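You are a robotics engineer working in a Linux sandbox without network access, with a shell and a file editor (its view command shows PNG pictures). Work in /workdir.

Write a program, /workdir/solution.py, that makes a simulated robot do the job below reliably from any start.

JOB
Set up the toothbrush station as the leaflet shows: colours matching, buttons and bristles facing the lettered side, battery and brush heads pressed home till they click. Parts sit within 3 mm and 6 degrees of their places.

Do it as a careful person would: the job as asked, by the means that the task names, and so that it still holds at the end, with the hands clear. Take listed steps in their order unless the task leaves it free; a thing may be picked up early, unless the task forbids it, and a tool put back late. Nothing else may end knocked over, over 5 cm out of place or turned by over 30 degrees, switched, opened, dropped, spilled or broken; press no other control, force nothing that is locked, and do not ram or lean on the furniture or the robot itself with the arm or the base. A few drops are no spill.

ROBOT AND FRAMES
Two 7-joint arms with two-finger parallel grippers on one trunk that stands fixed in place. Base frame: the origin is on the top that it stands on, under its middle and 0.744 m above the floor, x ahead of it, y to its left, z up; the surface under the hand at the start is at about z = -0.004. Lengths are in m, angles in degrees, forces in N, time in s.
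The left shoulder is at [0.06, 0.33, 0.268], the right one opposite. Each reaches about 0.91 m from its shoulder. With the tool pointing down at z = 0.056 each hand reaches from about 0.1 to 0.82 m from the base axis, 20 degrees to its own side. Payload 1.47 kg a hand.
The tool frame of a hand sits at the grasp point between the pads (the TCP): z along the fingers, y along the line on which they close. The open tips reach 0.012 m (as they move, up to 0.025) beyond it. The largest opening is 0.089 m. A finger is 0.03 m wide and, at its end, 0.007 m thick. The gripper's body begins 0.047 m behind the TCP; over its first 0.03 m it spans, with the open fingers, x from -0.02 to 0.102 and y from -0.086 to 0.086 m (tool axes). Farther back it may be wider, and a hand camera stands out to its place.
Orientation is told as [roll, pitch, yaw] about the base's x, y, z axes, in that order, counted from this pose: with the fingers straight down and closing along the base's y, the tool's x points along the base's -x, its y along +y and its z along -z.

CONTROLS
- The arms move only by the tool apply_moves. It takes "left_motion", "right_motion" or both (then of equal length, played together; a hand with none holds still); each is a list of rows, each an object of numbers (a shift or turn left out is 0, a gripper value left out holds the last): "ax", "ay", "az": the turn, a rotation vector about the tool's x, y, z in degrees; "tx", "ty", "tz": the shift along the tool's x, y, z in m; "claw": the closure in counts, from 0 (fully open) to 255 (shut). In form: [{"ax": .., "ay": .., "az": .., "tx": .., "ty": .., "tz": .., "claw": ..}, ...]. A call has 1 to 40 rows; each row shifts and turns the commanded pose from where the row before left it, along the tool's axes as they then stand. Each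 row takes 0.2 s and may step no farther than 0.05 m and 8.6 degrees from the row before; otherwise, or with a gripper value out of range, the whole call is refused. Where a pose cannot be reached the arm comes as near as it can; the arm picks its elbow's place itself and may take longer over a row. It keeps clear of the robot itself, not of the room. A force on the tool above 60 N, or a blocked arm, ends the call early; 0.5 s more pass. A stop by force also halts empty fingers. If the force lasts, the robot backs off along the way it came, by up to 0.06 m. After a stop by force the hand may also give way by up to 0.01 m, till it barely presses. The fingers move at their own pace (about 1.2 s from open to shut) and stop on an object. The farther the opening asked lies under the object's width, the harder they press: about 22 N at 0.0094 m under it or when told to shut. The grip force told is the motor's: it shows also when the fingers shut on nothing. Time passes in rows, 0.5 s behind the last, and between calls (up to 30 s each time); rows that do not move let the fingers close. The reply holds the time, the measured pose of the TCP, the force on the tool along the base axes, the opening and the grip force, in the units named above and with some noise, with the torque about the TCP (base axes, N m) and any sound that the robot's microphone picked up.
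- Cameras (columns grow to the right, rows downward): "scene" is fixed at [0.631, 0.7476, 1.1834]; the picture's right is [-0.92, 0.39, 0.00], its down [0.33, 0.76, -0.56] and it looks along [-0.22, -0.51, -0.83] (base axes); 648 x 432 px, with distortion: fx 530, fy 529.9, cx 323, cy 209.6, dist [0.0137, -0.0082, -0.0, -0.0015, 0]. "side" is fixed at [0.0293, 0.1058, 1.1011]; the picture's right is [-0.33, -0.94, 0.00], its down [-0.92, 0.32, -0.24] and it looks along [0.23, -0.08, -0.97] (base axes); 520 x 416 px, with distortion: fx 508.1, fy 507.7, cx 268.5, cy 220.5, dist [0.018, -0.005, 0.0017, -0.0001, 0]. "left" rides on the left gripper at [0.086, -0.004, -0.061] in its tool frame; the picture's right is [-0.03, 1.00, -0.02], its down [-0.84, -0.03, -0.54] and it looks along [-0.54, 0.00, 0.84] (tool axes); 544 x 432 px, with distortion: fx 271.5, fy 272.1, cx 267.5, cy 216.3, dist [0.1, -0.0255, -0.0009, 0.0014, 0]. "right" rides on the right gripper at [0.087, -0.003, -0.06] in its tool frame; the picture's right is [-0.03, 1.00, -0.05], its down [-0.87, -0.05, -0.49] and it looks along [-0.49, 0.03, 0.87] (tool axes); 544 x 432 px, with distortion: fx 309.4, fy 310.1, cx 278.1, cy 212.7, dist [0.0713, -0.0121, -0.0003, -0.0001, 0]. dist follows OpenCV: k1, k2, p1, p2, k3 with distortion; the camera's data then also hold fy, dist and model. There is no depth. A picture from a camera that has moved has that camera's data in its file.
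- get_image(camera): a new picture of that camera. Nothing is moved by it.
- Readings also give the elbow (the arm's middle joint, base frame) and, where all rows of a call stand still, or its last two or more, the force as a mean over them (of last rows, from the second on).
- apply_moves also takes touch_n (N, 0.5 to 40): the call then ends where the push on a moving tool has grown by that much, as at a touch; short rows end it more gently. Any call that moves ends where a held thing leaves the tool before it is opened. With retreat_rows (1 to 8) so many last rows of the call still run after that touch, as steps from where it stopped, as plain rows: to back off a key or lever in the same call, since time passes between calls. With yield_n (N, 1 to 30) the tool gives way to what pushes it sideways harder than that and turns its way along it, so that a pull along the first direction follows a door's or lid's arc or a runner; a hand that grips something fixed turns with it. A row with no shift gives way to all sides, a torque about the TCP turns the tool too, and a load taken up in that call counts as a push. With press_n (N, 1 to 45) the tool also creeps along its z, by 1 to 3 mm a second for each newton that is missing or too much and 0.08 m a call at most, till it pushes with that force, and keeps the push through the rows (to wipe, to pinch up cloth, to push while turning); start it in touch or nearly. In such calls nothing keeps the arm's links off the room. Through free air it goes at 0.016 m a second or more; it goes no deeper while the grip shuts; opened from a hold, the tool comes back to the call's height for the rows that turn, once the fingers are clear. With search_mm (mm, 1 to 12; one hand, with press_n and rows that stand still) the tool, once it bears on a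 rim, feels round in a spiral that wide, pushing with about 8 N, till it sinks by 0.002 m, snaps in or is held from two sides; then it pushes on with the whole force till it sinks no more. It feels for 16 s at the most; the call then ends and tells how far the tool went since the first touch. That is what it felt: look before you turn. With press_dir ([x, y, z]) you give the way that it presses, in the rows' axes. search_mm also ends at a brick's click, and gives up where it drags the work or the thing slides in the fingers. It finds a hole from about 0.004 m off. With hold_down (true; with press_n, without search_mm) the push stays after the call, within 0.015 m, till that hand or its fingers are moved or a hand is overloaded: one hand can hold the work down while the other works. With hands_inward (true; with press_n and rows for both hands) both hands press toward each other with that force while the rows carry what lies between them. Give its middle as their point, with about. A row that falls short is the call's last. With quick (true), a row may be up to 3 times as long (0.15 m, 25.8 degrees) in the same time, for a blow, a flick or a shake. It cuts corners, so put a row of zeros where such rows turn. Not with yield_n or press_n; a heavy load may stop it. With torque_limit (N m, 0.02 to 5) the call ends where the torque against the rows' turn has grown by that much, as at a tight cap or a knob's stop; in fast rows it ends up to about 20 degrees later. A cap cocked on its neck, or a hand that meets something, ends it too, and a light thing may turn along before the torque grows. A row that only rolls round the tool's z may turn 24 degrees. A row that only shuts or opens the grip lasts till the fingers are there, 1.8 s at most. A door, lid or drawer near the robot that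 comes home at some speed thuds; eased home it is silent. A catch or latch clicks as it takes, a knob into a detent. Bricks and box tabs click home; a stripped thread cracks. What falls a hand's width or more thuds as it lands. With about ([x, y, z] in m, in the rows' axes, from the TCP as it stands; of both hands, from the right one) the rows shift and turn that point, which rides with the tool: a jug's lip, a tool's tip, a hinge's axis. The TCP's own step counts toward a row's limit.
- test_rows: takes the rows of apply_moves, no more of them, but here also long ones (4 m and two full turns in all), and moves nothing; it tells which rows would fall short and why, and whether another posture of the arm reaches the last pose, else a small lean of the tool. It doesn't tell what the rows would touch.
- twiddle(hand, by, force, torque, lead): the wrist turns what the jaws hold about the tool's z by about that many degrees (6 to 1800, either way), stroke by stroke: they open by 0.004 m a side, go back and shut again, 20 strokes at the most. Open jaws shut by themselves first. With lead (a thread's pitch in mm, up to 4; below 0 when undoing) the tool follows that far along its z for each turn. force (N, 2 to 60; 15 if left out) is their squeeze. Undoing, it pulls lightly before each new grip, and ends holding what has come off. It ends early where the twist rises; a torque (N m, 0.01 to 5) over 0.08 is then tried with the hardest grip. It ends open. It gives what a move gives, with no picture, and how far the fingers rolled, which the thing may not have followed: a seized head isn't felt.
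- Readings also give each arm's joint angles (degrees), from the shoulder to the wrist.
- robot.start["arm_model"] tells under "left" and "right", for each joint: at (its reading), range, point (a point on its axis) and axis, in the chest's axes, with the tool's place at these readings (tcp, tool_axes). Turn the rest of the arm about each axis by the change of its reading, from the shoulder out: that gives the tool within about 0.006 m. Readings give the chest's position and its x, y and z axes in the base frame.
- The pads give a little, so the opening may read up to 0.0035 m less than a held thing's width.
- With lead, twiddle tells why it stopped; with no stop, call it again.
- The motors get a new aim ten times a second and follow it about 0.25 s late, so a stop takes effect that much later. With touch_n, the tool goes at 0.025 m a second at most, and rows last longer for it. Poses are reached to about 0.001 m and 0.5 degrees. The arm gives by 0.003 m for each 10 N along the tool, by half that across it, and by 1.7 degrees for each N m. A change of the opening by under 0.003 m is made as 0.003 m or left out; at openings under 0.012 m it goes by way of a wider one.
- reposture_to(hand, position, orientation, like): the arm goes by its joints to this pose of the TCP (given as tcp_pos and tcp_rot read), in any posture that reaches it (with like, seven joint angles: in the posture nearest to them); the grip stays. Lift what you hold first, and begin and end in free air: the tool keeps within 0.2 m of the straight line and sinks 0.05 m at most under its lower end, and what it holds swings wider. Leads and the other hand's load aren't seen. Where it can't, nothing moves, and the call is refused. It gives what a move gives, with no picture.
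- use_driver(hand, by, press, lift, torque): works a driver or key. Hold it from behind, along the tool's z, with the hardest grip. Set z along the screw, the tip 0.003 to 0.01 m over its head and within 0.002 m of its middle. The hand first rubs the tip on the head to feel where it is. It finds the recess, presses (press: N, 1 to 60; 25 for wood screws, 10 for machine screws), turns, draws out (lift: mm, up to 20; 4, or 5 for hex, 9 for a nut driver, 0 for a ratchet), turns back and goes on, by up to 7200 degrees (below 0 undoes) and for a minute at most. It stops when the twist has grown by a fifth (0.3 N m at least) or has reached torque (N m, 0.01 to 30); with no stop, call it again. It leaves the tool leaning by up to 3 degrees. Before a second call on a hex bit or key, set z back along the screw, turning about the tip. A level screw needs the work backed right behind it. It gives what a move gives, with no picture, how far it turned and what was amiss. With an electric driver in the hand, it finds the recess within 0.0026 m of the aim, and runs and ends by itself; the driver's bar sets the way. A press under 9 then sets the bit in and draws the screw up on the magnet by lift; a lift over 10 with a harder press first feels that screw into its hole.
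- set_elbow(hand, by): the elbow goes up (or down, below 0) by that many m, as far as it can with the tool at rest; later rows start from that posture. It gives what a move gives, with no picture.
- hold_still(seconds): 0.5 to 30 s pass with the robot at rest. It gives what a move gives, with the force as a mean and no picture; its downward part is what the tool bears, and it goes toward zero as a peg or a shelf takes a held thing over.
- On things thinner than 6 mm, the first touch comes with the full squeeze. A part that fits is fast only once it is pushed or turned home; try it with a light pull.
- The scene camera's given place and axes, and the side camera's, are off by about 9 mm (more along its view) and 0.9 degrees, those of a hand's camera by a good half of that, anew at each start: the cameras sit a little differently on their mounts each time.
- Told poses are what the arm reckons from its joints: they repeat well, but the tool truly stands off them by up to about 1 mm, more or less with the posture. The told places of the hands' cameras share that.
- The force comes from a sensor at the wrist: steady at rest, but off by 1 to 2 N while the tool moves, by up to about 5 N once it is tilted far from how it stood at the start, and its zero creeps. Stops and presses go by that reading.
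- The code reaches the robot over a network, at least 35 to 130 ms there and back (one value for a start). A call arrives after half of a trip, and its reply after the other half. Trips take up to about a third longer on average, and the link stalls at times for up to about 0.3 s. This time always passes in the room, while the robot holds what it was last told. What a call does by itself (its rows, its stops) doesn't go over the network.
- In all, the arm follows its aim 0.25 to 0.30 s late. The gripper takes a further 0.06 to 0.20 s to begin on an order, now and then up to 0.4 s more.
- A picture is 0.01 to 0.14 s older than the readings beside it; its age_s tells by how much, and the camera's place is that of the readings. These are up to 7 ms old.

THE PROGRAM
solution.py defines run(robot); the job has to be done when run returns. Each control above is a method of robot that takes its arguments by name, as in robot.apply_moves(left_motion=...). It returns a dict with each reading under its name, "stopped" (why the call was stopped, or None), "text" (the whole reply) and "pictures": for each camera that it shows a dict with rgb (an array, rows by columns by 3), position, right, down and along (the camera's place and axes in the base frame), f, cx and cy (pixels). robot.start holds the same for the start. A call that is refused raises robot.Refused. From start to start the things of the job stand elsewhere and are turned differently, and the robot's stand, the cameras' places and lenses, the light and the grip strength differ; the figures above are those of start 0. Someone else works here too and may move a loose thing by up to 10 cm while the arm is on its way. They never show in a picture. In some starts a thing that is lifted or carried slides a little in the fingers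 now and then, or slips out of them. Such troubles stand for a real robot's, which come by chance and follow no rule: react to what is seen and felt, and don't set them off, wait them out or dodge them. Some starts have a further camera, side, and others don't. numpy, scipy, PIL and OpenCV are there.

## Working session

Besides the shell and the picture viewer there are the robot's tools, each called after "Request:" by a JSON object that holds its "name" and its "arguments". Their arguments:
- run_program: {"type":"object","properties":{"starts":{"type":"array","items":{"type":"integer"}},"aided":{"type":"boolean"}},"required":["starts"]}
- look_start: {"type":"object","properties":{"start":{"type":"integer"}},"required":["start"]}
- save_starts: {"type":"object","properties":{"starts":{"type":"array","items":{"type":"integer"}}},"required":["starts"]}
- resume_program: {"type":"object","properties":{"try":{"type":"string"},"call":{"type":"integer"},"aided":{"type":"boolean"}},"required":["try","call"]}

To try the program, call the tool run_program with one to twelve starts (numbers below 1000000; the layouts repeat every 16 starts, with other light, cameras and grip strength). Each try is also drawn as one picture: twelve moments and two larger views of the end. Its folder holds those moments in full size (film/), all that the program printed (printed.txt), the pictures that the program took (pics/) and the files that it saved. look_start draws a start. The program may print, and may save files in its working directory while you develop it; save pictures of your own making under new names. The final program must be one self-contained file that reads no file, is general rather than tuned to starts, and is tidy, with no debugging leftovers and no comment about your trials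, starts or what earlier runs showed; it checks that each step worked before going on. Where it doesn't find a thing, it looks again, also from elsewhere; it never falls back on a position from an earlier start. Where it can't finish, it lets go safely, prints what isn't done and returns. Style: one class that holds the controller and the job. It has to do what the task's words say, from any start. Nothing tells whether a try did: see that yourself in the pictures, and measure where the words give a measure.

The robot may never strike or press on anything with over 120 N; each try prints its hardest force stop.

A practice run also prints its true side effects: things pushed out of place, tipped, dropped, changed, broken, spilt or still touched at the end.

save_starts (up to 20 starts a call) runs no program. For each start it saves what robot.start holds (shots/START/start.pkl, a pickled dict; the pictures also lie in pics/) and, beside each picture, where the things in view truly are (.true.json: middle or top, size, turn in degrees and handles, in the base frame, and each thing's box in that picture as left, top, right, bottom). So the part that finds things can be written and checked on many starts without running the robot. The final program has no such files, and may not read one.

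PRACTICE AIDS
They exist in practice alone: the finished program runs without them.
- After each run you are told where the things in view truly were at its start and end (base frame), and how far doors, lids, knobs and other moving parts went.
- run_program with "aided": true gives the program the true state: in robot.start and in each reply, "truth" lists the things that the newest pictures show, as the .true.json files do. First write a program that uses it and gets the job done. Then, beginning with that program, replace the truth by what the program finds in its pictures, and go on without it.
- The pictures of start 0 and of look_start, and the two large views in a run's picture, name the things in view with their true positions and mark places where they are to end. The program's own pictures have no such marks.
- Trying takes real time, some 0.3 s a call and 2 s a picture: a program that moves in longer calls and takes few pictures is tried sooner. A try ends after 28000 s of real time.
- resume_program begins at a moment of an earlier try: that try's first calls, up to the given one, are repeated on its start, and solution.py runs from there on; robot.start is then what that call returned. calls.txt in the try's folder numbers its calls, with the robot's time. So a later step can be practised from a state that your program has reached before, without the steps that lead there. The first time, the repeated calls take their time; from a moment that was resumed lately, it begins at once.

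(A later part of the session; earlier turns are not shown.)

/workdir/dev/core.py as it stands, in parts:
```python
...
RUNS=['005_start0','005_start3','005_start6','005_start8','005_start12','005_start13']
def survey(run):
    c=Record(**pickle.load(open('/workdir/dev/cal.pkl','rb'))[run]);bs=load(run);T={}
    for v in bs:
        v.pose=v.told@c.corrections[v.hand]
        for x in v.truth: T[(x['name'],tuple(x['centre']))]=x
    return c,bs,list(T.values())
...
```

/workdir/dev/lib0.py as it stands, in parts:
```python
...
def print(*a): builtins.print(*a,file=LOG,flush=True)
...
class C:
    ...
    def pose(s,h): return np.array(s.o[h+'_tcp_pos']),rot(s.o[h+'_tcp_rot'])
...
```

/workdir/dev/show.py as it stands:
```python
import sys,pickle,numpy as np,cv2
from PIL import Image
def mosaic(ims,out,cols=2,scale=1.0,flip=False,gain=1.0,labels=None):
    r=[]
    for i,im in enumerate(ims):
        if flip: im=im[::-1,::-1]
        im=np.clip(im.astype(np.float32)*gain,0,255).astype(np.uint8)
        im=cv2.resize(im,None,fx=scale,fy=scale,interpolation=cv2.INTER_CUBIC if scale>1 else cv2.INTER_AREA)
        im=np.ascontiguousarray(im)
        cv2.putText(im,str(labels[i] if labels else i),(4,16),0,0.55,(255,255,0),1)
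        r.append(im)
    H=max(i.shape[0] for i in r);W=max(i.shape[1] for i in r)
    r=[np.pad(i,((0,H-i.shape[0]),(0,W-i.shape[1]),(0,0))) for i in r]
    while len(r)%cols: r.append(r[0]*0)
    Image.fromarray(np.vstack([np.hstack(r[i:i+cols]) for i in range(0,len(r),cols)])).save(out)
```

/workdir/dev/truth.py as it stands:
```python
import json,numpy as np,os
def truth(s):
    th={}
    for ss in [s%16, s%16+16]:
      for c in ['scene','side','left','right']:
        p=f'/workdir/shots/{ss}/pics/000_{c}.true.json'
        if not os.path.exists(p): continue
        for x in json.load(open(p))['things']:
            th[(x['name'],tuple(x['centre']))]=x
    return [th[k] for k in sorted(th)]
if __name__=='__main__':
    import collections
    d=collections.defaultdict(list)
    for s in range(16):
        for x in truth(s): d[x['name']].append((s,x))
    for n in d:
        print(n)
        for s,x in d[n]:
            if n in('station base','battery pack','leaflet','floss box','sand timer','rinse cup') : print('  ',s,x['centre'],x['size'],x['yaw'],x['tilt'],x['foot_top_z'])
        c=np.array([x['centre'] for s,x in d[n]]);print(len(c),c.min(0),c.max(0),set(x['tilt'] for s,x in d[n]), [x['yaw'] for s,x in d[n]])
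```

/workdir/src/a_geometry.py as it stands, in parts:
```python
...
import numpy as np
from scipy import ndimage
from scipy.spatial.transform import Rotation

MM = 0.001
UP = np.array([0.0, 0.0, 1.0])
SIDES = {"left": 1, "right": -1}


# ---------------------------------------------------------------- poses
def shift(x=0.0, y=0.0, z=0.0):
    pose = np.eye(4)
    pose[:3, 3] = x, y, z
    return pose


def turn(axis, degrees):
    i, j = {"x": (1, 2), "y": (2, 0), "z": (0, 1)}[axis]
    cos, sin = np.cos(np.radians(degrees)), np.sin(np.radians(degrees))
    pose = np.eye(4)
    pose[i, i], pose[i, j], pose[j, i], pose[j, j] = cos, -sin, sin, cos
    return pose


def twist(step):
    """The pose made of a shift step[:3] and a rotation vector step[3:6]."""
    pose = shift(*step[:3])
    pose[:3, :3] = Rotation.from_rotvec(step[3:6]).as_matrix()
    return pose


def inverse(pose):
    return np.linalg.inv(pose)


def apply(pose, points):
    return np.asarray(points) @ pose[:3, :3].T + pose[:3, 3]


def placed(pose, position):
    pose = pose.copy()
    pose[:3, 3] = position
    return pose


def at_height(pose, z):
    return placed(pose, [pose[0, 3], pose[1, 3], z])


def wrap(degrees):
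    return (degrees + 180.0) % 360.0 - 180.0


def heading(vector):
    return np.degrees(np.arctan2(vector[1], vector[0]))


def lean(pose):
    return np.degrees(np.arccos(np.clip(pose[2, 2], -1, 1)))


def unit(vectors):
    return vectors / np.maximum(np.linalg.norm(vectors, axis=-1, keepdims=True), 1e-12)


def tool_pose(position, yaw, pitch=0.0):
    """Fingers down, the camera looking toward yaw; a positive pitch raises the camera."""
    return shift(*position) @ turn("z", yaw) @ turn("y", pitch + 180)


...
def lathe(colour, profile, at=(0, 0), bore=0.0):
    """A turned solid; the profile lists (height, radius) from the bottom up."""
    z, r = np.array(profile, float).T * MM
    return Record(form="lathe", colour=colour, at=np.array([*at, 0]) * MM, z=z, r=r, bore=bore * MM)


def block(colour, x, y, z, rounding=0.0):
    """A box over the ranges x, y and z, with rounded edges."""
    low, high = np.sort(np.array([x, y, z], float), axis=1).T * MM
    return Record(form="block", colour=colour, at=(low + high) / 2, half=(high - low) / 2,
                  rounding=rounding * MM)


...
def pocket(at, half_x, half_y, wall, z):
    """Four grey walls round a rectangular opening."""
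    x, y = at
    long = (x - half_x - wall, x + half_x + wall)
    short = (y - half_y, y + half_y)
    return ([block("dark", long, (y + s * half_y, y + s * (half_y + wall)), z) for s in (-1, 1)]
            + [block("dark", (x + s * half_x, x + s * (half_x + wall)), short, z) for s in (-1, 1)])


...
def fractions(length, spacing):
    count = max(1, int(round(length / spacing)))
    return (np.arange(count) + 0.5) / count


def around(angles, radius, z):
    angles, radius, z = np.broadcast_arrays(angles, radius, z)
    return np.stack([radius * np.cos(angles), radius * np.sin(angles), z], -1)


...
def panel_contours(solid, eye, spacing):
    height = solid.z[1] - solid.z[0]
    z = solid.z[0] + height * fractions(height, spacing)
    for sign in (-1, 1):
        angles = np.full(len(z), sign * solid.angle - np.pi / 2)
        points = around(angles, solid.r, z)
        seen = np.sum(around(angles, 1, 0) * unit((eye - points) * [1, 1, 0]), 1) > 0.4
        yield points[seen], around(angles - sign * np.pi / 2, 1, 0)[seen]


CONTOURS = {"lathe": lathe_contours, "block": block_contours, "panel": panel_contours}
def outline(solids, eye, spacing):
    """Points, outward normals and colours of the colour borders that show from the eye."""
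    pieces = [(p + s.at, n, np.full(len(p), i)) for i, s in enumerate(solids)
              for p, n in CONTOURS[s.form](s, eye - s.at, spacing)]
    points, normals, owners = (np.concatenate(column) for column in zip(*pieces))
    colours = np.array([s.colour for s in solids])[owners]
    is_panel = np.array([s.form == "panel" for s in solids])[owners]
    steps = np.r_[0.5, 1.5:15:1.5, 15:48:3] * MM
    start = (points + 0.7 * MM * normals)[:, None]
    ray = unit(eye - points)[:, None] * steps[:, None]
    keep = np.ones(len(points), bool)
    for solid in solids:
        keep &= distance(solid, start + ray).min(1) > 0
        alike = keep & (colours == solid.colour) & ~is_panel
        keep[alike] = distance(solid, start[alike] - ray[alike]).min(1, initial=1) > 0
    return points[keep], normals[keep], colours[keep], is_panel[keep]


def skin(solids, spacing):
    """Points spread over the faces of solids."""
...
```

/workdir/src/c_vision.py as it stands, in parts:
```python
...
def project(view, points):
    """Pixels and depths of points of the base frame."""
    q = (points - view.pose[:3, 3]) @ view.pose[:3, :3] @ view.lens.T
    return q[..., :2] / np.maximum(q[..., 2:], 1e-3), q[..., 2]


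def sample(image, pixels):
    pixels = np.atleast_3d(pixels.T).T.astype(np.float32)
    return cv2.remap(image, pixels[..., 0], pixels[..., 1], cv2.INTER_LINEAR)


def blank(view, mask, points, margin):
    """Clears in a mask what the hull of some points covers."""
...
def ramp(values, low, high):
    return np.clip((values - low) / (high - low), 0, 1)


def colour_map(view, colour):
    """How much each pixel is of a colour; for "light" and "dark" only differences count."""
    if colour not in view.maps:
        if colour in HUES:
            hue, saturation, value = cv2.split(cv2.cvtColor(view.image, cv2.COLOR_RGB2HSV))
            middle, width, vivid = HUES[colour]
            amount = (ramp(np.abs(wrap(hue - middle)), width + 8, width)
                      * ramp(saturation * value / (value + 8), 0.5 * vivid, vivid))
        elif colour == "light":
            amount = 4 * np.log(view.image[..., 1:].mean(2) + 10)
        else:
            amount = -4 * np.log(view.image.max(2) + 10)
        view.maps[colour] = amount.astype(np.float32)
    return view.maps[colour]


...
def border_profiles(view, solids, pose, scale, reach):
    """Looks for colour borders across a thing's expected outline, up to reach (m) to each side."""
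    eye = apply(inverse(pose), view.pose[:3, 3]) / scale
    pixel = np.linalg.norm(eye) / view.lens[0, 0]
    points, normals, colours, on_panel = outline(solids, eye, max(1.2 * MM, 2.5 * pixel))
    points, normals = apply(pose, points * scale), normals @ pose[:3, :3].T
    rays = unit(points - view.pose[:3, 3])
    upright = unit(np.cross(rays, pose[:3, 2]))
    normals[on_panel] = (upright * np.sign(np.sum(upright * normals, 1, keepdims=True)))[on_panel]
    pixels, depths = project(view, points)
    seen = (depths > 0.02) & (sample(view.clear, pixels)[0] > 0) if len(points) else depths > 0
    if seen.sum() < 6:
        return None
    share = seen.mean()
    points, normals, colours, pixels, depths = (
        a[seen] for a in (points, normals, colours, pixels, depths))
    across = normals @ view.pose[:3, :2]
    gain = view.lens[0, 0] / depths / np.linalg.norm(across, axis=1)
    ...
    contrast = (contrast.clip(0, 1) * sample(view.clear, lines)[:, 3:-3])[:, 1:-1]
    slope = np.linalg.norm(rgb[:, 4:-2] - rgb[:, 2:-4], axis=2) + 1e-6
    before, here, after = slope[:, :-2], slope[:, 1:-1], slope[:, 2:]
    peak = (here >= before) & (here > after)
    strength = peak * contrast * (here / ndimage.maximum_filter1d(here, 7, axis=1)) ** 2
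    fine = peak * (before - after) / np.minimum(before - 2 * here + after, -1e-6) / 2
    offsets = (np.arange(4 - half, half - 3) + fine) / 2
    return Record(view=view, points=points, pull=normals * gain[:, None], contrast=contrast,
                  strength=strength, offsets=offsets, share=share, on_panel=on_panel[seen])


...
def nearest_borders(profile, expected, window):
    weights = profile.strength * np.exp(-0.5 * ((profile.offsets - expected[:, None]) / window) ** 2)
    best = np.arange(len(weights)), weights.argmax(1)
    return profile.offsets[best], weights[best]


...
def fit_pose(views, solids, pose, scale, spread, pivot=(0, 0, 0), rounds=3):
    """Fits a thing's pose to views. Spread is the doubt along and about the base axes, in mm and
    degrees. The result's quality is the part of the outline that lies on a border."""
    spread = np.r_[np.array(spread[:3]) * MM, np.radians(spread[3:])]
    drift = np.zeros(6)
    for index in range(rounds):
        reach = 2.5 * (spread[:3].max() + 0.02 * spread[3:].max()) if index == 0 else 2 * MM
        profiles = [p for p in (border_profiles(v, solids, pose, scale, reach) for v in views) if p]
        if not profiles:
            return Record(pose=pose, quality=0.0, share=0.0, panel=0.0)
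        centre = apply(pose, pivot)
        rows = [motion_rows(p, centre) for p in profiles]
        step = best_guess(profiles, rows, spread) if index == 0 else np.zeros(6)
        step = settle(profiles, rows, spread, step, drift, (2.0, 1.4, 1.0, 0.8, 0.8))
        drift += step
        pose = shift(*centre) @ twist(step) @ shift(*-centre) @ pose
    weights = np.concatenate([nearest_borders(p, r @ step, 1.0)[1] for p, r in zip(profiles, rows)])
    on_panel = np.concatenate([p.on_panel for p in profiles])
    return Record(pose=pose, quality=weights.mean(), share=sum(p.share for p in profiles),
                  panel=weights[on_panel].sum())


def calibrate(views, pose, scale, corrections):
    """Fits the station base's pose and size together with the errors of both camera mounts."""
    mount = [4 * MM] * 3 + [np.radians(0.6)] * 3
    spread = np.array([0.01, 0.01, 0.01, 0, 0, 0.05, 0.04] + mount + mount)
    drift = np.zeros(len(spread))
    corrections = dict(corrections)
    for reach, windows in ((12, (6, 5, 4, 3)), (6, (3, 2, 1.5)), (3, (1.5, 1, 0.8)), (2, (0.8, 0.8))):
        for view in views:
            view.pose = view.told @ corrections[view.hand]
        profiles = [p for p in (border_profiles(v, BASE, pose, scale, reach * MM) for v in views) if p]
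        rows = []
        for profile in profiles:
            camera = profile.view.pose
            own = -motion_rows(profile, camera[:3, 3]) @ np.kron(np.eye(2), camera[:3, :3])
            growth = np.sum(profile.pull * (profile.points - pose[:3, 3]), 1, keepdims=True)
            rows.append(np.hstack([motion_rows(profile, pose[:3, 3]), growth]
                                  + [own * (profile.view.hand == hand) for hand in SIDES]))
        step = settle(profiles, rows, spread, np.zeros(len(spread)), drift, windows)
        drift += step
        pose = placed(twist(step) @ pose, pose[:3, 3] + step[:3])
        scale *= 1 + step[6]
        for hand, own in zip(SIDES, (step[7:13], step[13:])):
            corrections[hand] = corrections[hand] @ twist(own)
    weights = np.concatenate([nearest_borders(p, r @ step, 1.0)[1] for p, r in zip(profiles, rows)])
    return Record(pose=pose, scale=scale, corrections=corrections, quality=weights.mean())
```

View /workdir/viz/a.png

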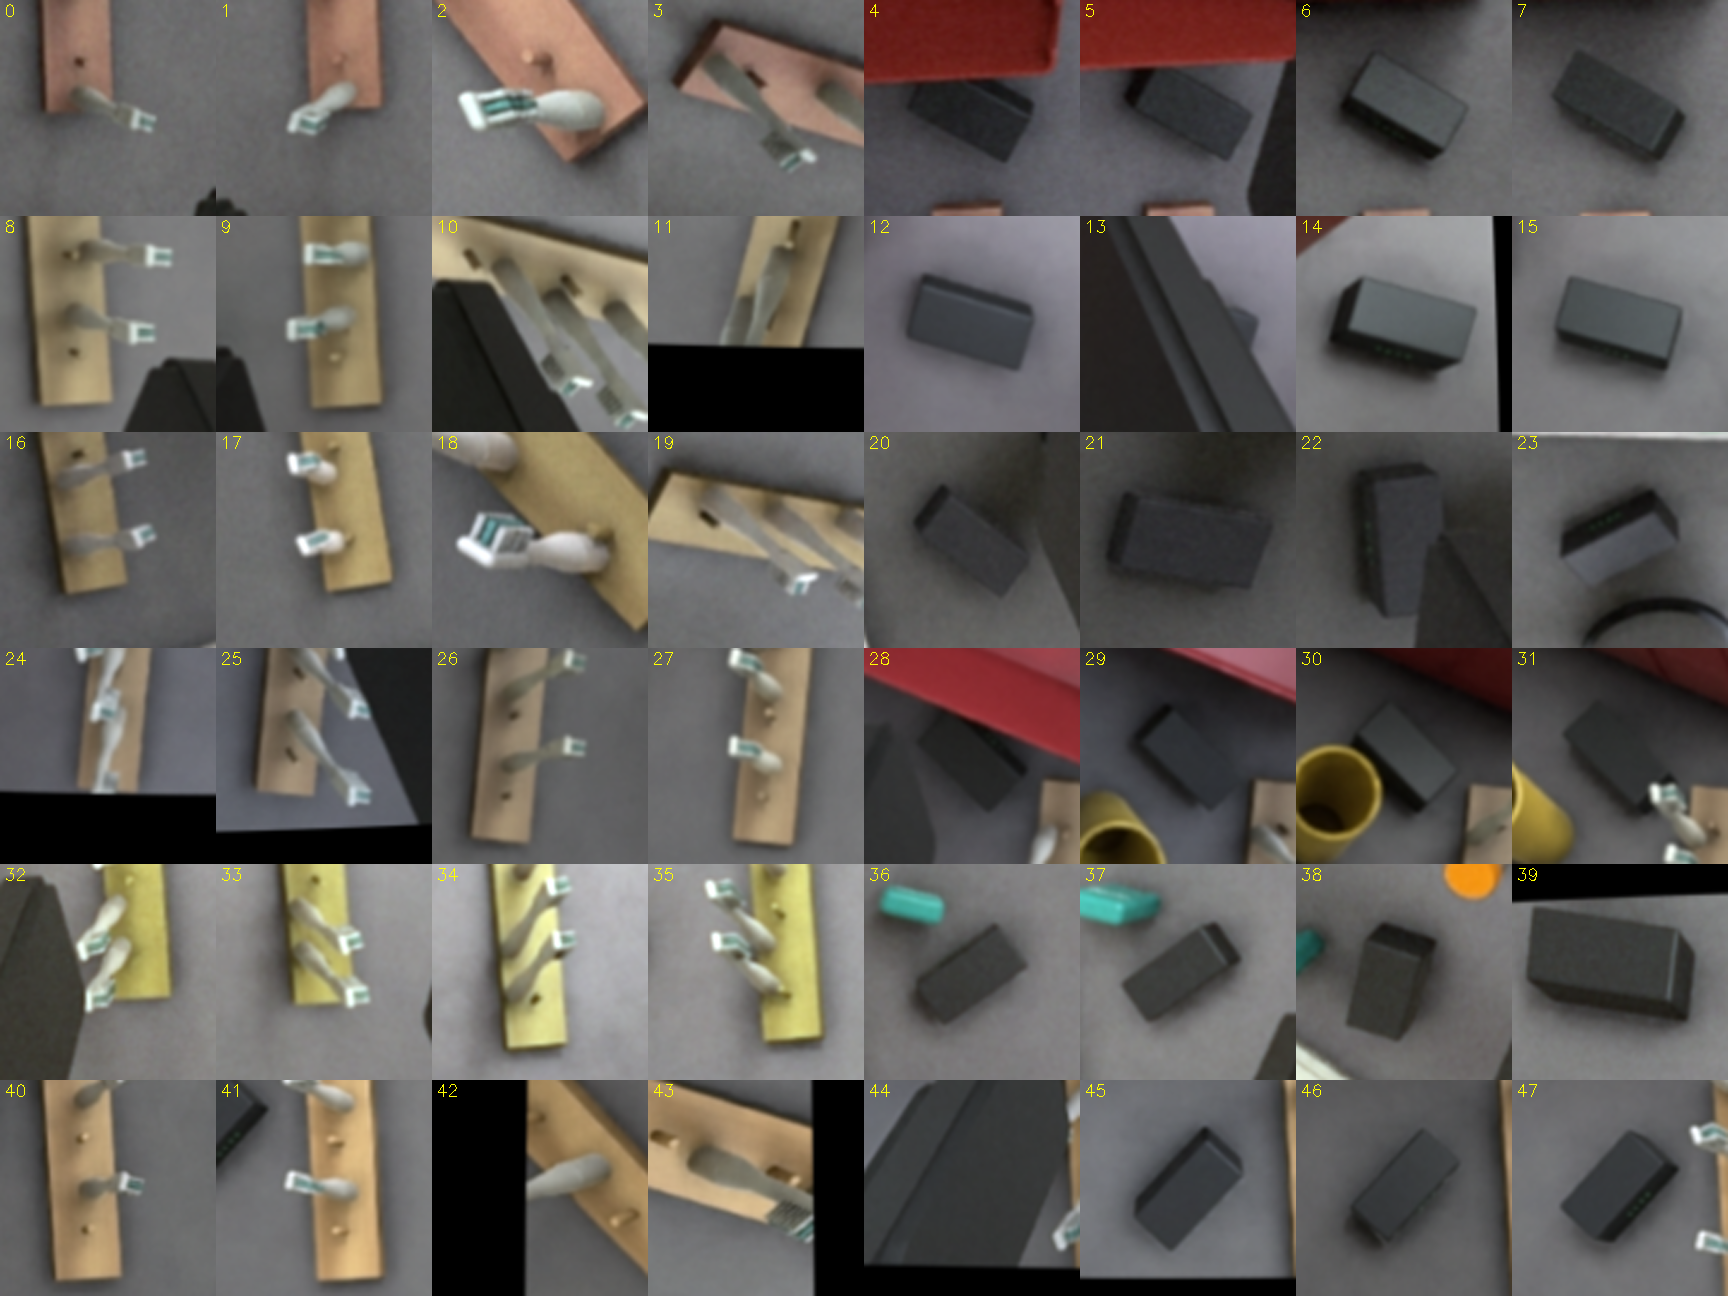

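```bash
cd /workdir && python - <<'E'
import re
p='src/a_geometry.py';s=open(p).read()
s=s.replace('''from scipy import ndimage
''','''from scipy import ndimage
from scipy.spatial import cKDTree
''')
s=s.replace('''def inverse(pose):''','''def untwist(pose):
    return np.r_[pose[:3, 3], Rotation.from_matrix(pose[:3, :3]).as_rotvec()]


def inverse(pose):''')
s=s.replace('''def at_height(pose, z):
    return placed(pose, [pose[0, 3], pose[1, 3], z])
''','''def raised(pose, height):
    return shift(z=height) @ pose


def apart(first, second):
    """The distance and the angle (degrees) between two poses."""
    step = untwist(inverse(first) @ second)
    return np.linalg.norm(step[:3]), np.degrees(np.linalg.norm(step[3:]))


def stepped(poses, length, angle):
    """The poses after the first, with more put in between so that no step is too long."""
    result = []
    for first, second in zip(poses, poses[1:]):
        count = int(max(np.divide(apart(first, second), (length, angle)))) + 1
        step = untwist(inverse(first) @ second) / count
        result += [first @ twist(step * (i + 1)) for i in range(count)]
    return result
''')
s=s.replace('''def tool_pose(''','''def altered(record, **changes):
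    return Record(**{**vars(record), **changes})


def tool_pose(''')
s=s.replace('''[block("dark", long,''','''[block(UNSEEN, long,''').replace('''[block("dark", (x + s''','''[block(UNSEEN, (x + s''').replace("Four grey walls","Four walls")
s=s.replace('''SIDES = {"left": 1, "right": -1}
''','''SIDES = {"left": 1, "right": -1}
UNSEEN = "unseen"  # the colour of a solid that hides others but whose own outline is not used
''')
s=s.replace('''        yield points[seen], around(angles - sign * np.pi / 2, 1, 0)[seen]
''','''        yield points[seen], sign * unit(np.cross(eye - points, UP))[seen]
    angles = solid.angle * (2 * fractions(2 * solid.angle * solid.r, spacing) - 1) - np.pi / 2
    for sign, z in zip((-1, 1), solid.z):
        points = around(angles, solid.r, z)
        seen = np.sum(around(angles, 1, 0) * unit(eye - points), 1) > 0.3
        normals = sign * unit(np.cross(eye - points, around(angles + np.pi / 2, 1, 0)))
        yield points[seen], normals[seen]
''')
s=s.replace("sign * unit(np.cross(eye - points, UP))[seen]","sign * unit(np.cross(eye - points, UP))[seen]").replace("normals = sign * unit(np.cross(eye - points, around(angles + np.pi / 2, 1, 0)))","normals = sign * unit(np.cross(around(angles + np.pi / 2, 1, 0), eye - points))")
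s=s.replace('''              for p, n in CONTOURS[s.form](s, eye - s.at, spacing)]''','''              if s.colour != UNSEEN for p, n in CONTOURS[s.form](s, eye - s.at, spacing)]''')
s=s.replace("return points[keep], normals[keep], colours[keep], is_panel[keep]","return points[keep], normals[keep], colours[keep]")
open(p,'w').write(s)

p='src/c_vision.py';s=open(p).read()
s=s.replace("points, normals, colours, on_panel = outline","points, normals, colours = outline")
s=s.replace('''    rays = unit(points - view.pose[:3, 3])
    upright = unit(np.cross(rays, pose[:3, 2]))
    normals[on_panel] = (upright * np.sign(np.sum(upright * normals, 1, keepdims=True)))[on_panel]
''','')
s=s.replace(", share=share, on_panel=on_panel[seen])",", share=share)")
s=s.replace("quality=0.0, share=0.0, panel=0.0)","quality=0.0, share=0.0)")
s=s.replace('''    on_panel = np.concatenate([p.on_panel for p in profiles])
    return Record(pose=pose, quality=weights.mean(), share=sum(p.share for p in profiles),
                  panel=weights[on_panel].sum())
''','''    return Record(pose=pose, quality=weights.mean(), share=sum(p.share for p in profiles))
''')
s=s.replace("mount = [4 * MM] * 3 + [np.radians(0.6)] * 3","mount = [5 * MM, 5 * MM, 12 * MM] + [np.radians(0.6)] * 3")
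s=s.replace("for reach, windows in ((12, (6, 5, 4, 3)), (6, (3, 2, 1.5)), (3, (1.5, 1, 0.8)), (2, (0.8, 0.8))):","""for reach, windows in ((16, (9, 7, 6, 5)), (12, (6, 5, 4, 3)), (6, (3, 2, 1.5)),
                           (3, (1.5, 1.5, 1.5))):""")
s=s.replace("nearest_borders(p, r @ step, 1.0)[1] for p, r in zip(profiles, rows)])\n    return Record(pose=pose, scale","nearest_borders(p, r @ step, 1.5)[1] for p, r in zip(profiles, rows)])\n    return Record(pose=pose, scale")
s=s.replace('''        elif colour == "light":
''','''        elif colour in TINTS:
            tint = view.image @ np.float32(TINTS[colour])
            amount = ramp(tint - cv2.GaussianBlur(tint, (0, 0), 6), 0.25, 1)
        elif colour == "light":
''')
open(p,'w').write(s)
E
cat > src/b_models.py <<'E'
# ---------------------------------------------------------------- the kit (nominal size, mm)

# Hue, its tolerance and the usual saturation of the kit's colours.
HUES = {"pink": (338, 14, 0.4), "blue": (216, 15, 0.45), "green": (122, 24, 0.45),
        "teal": (177, 15, 0.45), "yellow": (46, 11, 0.7), "orange": (29, 9, 0.6)}
# Mixtures of red, green and blue in which small marks stand out from what is round them.
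TINTS = {"stripe": (-0.07, 0.05, 0.02), "lamps": (-0.09, 0.18, -0.09), "print": (0.05, 0, 0)}
SOCKETS = {"blue": (-110, -25), "pink": (-50, -25), "green": (10, -25)}
DECK = 22
SHOULDER = 136
RACK = 10
BASE = [block("light", (-149.3, 149.3), (-69.4, 69.4), (0, DECK), 5),
        *(lathe(colour, [(DECK, 18.3), (46, 18.3)], at, 14.3) for colour, at in SOCKETS.items())]
SEAT_WALLS = [*pocket((-80, 44), 36, 12, 3, (DECK, 34)), *pocket((45, 44), 21, 9, 3, (DECK, 34)),
              lathe(UNSEEN, [(DECK, 15.4), (34, 15.4)], (115, 42), 12.4),
              lathe(UNSEEN, [(DECK, 27.8), (29, 27.8)], (90, -22), 24.8)]
ALL_ROUND = tuple(range(0, 360, 15))
SQUARE = (0, 90, 180, 270)


def part(name, solids, beacon, seat, entry, holds, **traits):
    """Describes a part.

    beacon: the colour and the height by which it is spotted. seat: its place on its carrier.
    entry: how far it goes in. holds: heights for the fingertips, the best first.
    spins: the sides from which it can be taken. twins: the turns that leave it the same.
    mark: a colour, points and their normal, for a shape that looks the same upside down.
    """
    usual = dict(carrier="base", spins=ALL_ROUND, twins=ALL_ROUND, mark=None, clicks=False)
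    return Record(name=name, solids=solids, beacon=beacon, seat=np.array(seat) * MM, entry=entry * MM,
                  holds=np.array(holds) * MM, skin=skin(solids, 4 * MM), pose=None, done=False,
                  **{**usual, **traits})


def patch(x, y, z):
    return skin([block(UNSEEN, x, y, z)], 1.5 * MM)


def make_parts():
    """The parts in the leaflet's order."""
    parts = [
        part("battery", [block("dark", (-35, 35), (-11, 11), (0, 34), 2)], ("dark", 17),
             (-80, 44, DECK), 12, [16], spins=SQUARE, twins=(0, 180), clicks=True,
             mark=("lamps", patch((-16, 16), (-3, 3), (34, 34)), (0, 0, 1))),
        part("timer", [lathe("orange", [(0, 11.2), (8.5, 11.2)]),
                       lathe(UNSEEN, [(8.5, 10), (72, 10)]),
                       lathe("orange", [(72, 11.2), (80, 11.2)])], ("orange", 77),
             (115, 42, DECK), 12, [56], mark=("orange", patch((0, 0), (0, 0), (15, 19)), (0, -1, 0))),
        part("floss", [block("teal", (-19.9, 19.9), (-7.8, 7.8), (0, 46), 4.5)], ("teal", 28),
             (45, 44, DECK), 12, [22], spins=SQUARE, twins=(0, 180),
             mark=("print", patch((-12, 12), (-8, -8), (27, 30)), (0, -1, 0))),
        part("cup", [lathe("yellow", [(0, 21.7), (74, 27.9)])], ("yellow", 50),
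             (90, -22, DECK), 7, [54])]
    for colour, at in SOCKETS.items():
        solids = [lathe(colour, [(0, 13.3), (105, 13.25), (118, 12.6), (128, 11.2), (135.3, 9.3)]),
                  panel(colour, 13.6, 42.3, (24, 112)),
                  lathe("any", [(135.3, 5.3), (143, 5.3)]),
                  lathe("any", [(143, 2.3), (161, 2.3), (162.4, 1.2)])]
        parts.append(part(f"{colour} handle", solids, (colour, 115), (*at, DECK), 24, [106, 112],
                          twins=(0,)))
    for colour in SOCKETS:
        parts.append(part(f"{colour} collar", [lathe(colour, [(0, 9.3), (7.8, 9.3)], bore=6.1)],
                          (colour, 4), (0, 0, SHOULDER), 27, [2], carrier=f"{colour} handle"))
    for colour in SOCKETS:
        solids = [lathe("any", [(0, 6.8), (20, 6.8), (38, 4.4), (58, 3.4)]),
                  block("any", (-5.4, 5.4), (-2.5, 2.5), (58, 81), 1.5),
                  block("any", (-4.3, 4.3), (-10.5, -2.5), (60, 78), 1),
                  block("stripe", (-1.2, 1.2), (-10.8, -10.4), (60, 78))]
        parts.append(part(f"{colour} handle's head", solids, ("stripe", 76), (0, 0, SHOULDER + 8),
                          19, [57, 71], carrier=f"{colour} handle", spins=(0, 180), twins=(0,),
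                          clicks=True))
    return parts


def resting(thing, rotation, scale, spot):
    """The pose of a thing that is turned so and rests with its middle over a spot."""
    points = apply(rotation, thing.skin * scale)
    middle = (points.min(0) + points.max(0)) / 2
    return shift(*spot) @ shift(-middle[0], -middle[1], -points[:, 2].min()) @ rotation


E
cat > src/d_search.py <<'E'
# ---------------------------------------------------------------- finding things

def sweep(views, layer, area, z):
    """A layer of each view, seen from above on the level z, and where it is in sight."""
    size = tuple(np.ceil((area.high - area.low) / area.cell).astype(int))
    ground = np.array([[area.cell, 0, area.low[0]], [0, area.cell, area.low[1]], [0, 0, z], [0, 0, 1]])
    flags = cv2.INTER_LINEAR | cv2.WARP_INVERSE_MAP
    for view in views:
        warp = view.lens @ inverse(view.pose)[:3] @ ground
        depth = np.add.outer(warp[2, 1] * np.arange(size[1]), warp[2, 0] * np.arange(size[0]))
        seen = cv2.warpPerspective(view.clear, warp, size, flags=flags) * (depth + warp[2, 2] > 0.03)
        yield cv2.warpPerspective(layer(view), warp, size, flags=flags), seen.astype(np.float32)


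def spots(views, colour, size, area, z, count):
    """The places on a level where the views agree best on a blob of this colour and size."""
    total, weight = 0.0, 0.7
    for amount, seen in sweep(views, lambda view: colour_map(view, colour), area, z):
        inner, outer = (cv2.blur(amount * seen, (width, width))
                        / (cv2.blur(seen, (width, width)) + 1e-3)
                        for width in (int(size / area.cell) | 1, int(3 * size / area.cell) | 1))
        total, weight = total + np.clip(inner - outer, -1, 1) * seen, weight + seen
    votes = cv2.GaussianBlur(total / weight, (0, 0), 0.2 * size / area.cell)
    peaks = np.argwhere((votes == ndimage.maximum_filter(votes, 9)) & (votes > 0.05))
    peaks = peaks[np.argsort(-votes[tuple(peaks.T)])[:count]]
    return [area.low + area.cell * peak[::-1] for peak in peaks]


def best_views(views, point, count):
    """The nearest views that show a point."""
    showing = [view for view in views if in_sight(view, point[None])[0]]
    return sorted(showing, key=lambda view: np.linalg.norm(view.pose[:3, 3] - point))[:count]


def in_sight(view, points):
    pixels, depths = project(view, points)
    return (depths > 0.02) & (sample(view.clear, pixels)[0] > 0)


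def sightings(views, thing, scale, area, level, rotation):
    """Fits of a thing that rests, turned so and to any side, on a level within an area."""
    colour, height = thing.beacon
    rest = resting(thing, rotation, scale, (0, 0, level))
    beacon = apply(rest, UP * height * MM * scale)
    size = 6 * MM if colour in TINTS else np.ptp(thing.skin[:, :2], axis=0).min() * scale
    upright = lean(rotation) < 1
    symmetric = len(thing.twins) if upright else 1
    fits = []
    for spot in spots(views, colour, size, area, beacon[2], 8 if colour in TINTS else 5):
        near = best_views(views, np.r_[spot, beacon[2]], 4)
        spread = (4, 4, 0, 0, 0, 0 if upright and thing.twins == ALL_ROUND else 12)
        trials = [fit_pose(near[:3], thing.solids,
                           shift(*spot) @ turn("z", yaw) @ shift(*-beacon[:2]) @ rest,
                           scale, spread, UP * height * MM * scale, rounds=1)
                  for yaw in range(0, 360 // symmetric, 30)]
        best = max(trials, key=lambda fit: fit.quality)
        fits.append(fit_pose(near, thing.solids, best.pose, scale, np.divide(spread, 2),
                             UP * height * MM * scale))
    return fits


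def right_way_up(views, thing, pose, scale):
    """Of a pose and its upside-down twin, the one at which the thing's mark shows."""
    if thing.mark is None:
        return pose
    colour, points, normal = thing.mark

    def evidence(trial):
        total = 0.0
        for view, spin in itertools.product(views, (0, 180)):
            face = trial @ turn("z", spin)
            places = apply(face, points * scale)
            facing = unit(view.pose[:3, 3] - places[0]) @ face[:3, :3] @ normal
            if facing > 0.25 and in_sight(view, places).all():
                amounts = sample(colour_map(view, colour), project(view, places)[0])
                total += facing * (np.percentile(amounts, 92) - 0.25)
        return total

    return max(pose, pose @ shift(z=thing.skin[:, 2].max() * scale) @ turn("x", 180), key=evidence)


def find_base(views, area):
    """A rough pose of the station base, from its row of coloured sockets."""
    best, least = None, 0.03
    for first, middle, last in itertools.product(
            *(spots(views, colour, 0.035, area, 0.035, 6) for colour in SOCKETS)):
        error = (np.linalg.norm(middle - (first + last) / 2)
                 + abs(np.linalg.norm(last - first) - 0.115))
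        if error < least:
            least = error
            best = (shift(*(first + middle + last) / 3) @ turn("z", heading(last - first))
                    @ shift(*-np.array(SOCKETS["pink"]) * MM))
    return best


def oddness(view):
    """Two layers: where a view is too vivid for the grey table, and where too light."""
    image = cv2.blur(view.image, (3, 3))
    value = image.max(2)
    vivid = (value - image.min(2)) / (value + 10) > 0.27
    table = np.median(value[~vivid & (view.clear > 0)])
    return np.dstack([vivid, ~vivid & (value > 1.55 * table)]).astype(np.float32)


def clutter(views, area, level, known):
    """Points that fill what else stands on the table; known points are left out."""
    total, weight = 0.0, 0.3
    for layers, seen in sweep(views, oddness, area, level):
        total, weight = total + layers * seen[..., None], weight + seen
    odd = total.sum(2) / weight > 0.72
    ours = np.zeros(odd.shape, bool)
    cells = np.clip(np.rint((known[:, :2] - area.low) / area.cell), 0, np.array(odd.shape[::-1]) - 1)
    ours[tuple(cells.astype(int).T[::-1])] = True
    odd = ndimage.binary_closing(odd & ~ndimage.binary_dilation(ours, iterations=1), iterations=2)
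    odd = ndimage.binary_opening(ndimage.binary_fill_holes(odd), iterations=2)
    inside = ndimage.distance_transform_edt(odd) * area.cell
    bulky = odd & (ndimage.distance_transform_edt(inside < 0.036) * area.cell < 0.06)
    paper = ndimage.uniform_filter(total[..., 1] - total[..., 0], 7) > 0
    heights = np.where(bulky, np.where(paper, np.minimum(0.02 + 2.5 * inside, 0.29), 0.29), 0.012) * odd
    return heights


E
cd dev && cat > t13.py <<'E'
from core import *
area=Record(low=np.array([-0.05,-0.7]),high=np.array([0.85,0.7]),cell=0.002)
def fmask(v):
    g=v.width/2*1000;t=1000*(0.0252-0.055+np.sqrt(0.055**2-(v.width/2-0.009)**2));v.clear=v.frame.copy()
    for s in (-1,1):
        for b in (block('x',(-17,17),(s*g,s*(g+8)),(t-42,t)),block('x',(-15,15),(s*(g-3),s*(g+19)),(t-62,t-10)),block('x',(-15,15),(s*(g-12),s*(g+50)),(t-95,t-48))):
            blank(v,v.clear,apply(v.tool,skin([b],1)),6)
    blank(v,v.clear,apply(v.tool,skin([block('x',(-27,27),(-52,52),(-110,-45))],1)),6)
if __name__=='__main__':
  ims=[]
  for run in RUNS:
    c,bs,T=survey(run)
    for v in bs: fmask(v)
    raw=[altered(v,pose=v.told) for v in bs if v.tag=='survey']
    t0=time.time();b=find_base(raw,area);print(run,'base',np.round(apart(b,c.pose),3),round(time.time()-t0,1))
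    known=[apply(c.pose,skin(BASE,0.004)*c.scale)]
    line=[]
    for th in make_parts()[:11]:
        t0=time.time();head='head' in th.name
        f=sightings(bs,th,c.scale,area,c.pose[2,3]+(0.01 if head else 0),turn('x',90) if th.name=='battery' else np.eye(4))
        f.sort(key=lambda x:-x.quality)
        key='brush head' if head else th.name
        tr=[x for x in T if all(w in x['name'] for w in key.split())]
        o=[]
        for x in f[:4 if head else 2]:
            P=right_way_up(bs,th,x.pose,c.scale)
            m=apply(P,UP*th.skin[:,2].max()/2*c.scale);t=min(tr,key=lambda t:np.linalg.norm(t['centre']-m));d=np.linalg.norm(t['centre']-m)
            o.append(f"{x.quality:.2f}"+(f"/{d*1e3:.1f}mm"+(f"/{wrap(heading(P[:3,0])-t['yaw']):.0f}" if len(th.twins)<3 else '')+('' if lean(P)<10 else f'L{lean(P):.0f},{wrap(heading(P[:3,2])-t["yaw"]):.0f}') if d<0.01 else 'X'))
            if d<0.01: known.append(apply(P,th.skin*c.scale))
        line.append(f"{th.name[:1]+th.name.split()[-1][:3]} {' '.join(o)} {time.time()-t0:.0f}s")
    print(' | '.join(line))
    h=clutter(bs,altered(area,cell=0.005),c.pose[2,3],np.vstack(known))
    ims.append(np.dstack([np.sqrt(h/0.29)*255]*3))
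  mosaic(ims,'/workdir/viz/a.png',cols=6,scale=1.7)
E
time python t13.py
```

```text
005_start0 base [0.004 0.019] 0.3
bbat 0.39X 0.38X 1s | ttim 0.80/0.7mmL180,148 0.11X 0s | fflo 0.63/0.8mm/2L180,-87 0.63/0.9mm/1L180,-82 0s | ccup 0.60/2.3mm 0.06X 0s | bhan 0.79/1.1mm/-0 0.44X 1s | phan 0.72/1.1mm/-1 0.13X 1s | ghan 0.64/1.4mm/-106 0.22X 1s | bcol 0.68/0.9mm 0.26X 0s | pcol 0.48/0.9mm 0.43X 0s | gcol 0.40/0.4mm 0.36X 0s | bhea 0.73/1.6mm/3 0.65/2.7mm/-20 0.63/1.0mm/14 0.56X 1s
005_start3 base [0.005 0.236] 0.3
bbat 0.29X 0.28X 1s | ttim 0.71/1.8mmL180,-136 0.18X 0s | fflo 0.77/0.6mm/-1 0.77/0.7mm/-1 0s | ccup 0.52/1.3mm 0s | bhan 0.76/1.4mm/1 0.28X 1s | phan 0.66/1.5mm/-144 0.15X 1s | ghan 0.60/1.4mm/1 0.11X 1s | bcol 0.72/1.4mm 0.29X 0s | pcol 0.56/1.3mm 0.26X 0s | gcol 0.74/0.7mm 0.19X 0s | bhea 0.67/2.1mm/-0 0.63X 0.59/1.9mm/24 0.59X 1s
005_start6 base [0.01  2.425] 0.3
bbat 0.30X 0.26X 1s | ttim 0.68/0.4mmL180,-15 0.10X 0s | fflo 0.60/0.3mm/0 0.60/0.3mm/-0 0s | ccup 0.51/1.0mm 0.02X 0s | bhan 0.64/0.3mm/-3 0.25X 1s | phan 0.73/0.2mm/-131 0.16X 1s | ghan 0.69/0.7mm/-0 0.12X 1s | bcol 0.49/0.4mm 0.37X 0s | pcol 0.54X 0.52/0.6mm 0s | gcol 0.66/0.4mm 0.24X 0s | bhea 0.71/3.8mm/6 0.55X 0.49X 0.45X 1s
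005_start8 base [0.002 1.992] 0.3
bbat 0.36X 0.36X 1s | ttim 0.52/1.2mmL180,167 0.15X 0s | fflo 0.80/1.7mm/-1 0.80/1.7mm/-1 0s | ccup 0.29/1.6mm 0.01X 0s | bhan 0.68/0.7mm/2 0.17X 1s | phan 0.66/0.6mm/-0 0.21X 1s | ghan 0.69/0.9mm/0 0.07X 1s | bcol 0.51/0.9mm 0.25X 0s | pcol 0.53/1.4mm 0.16X 0s | gcol 0.61/0.5mm 0.27X 0s | bhea 0.71/2.4mm/10 0.69/1.9mm/3 0.66/1.3mm/23 0.42X 1s
005_start12 base [0.004 1.231] 0.3
bbat 0.42X 0.42X 1s | ttim 0.63/3.3mmL180,-174 0.17X 0s | fflo 0.70/3.7mm/-178 0.62/3.7mm/-168 0s | ccup 0.51/4.4mm 0.02X 0s | bhan 0.61/3.3mm/0 0.40X 1s | phan 0.57/3.3mm/-4 0.31X 1s | ghan 0.67/3.2mm/-1 0.09X 1s | bcol 0.49/3.4mm 0.18X 0s | pcol 0.40/3.4mm 0.20X 0s | gcol 0.53/3.2mm 0.25X 0s | bhea 0.65/4.7mm/53 0.62/5.0mm/23 0.57/4.5mm/20 0.51X 1s
005_start13 base [0.012 1.006] 0.3
bbat 0.25X 0.23X 1s | ttim 0.71/0.9mmL180,-69 0.13X 0s | fflo 0.72/0.2mm/-180 0.09X 0s | ccup 0.66/0.9mm 0.01X 0s | bhan 0.75/1.4mm/1 0.24X 1s | phan 0.75/1.1mm/-1 0.14X 1s | ghan 0.63/0.4mm/-0 0.13X 1s | bcol 0.63/1.2mm 0.41X 0s | pcol 0.54/1.0mm 0.49X 0s | gcol 0.63/1.3mm 0.24X 0s | bhea 0.80/1.6mm/7 0.77/1.9mm/1 0.64/1.9mm/32 0.46X 1s
real	0m43.474s
user	0m46.226s
sys	0m1.134s
```

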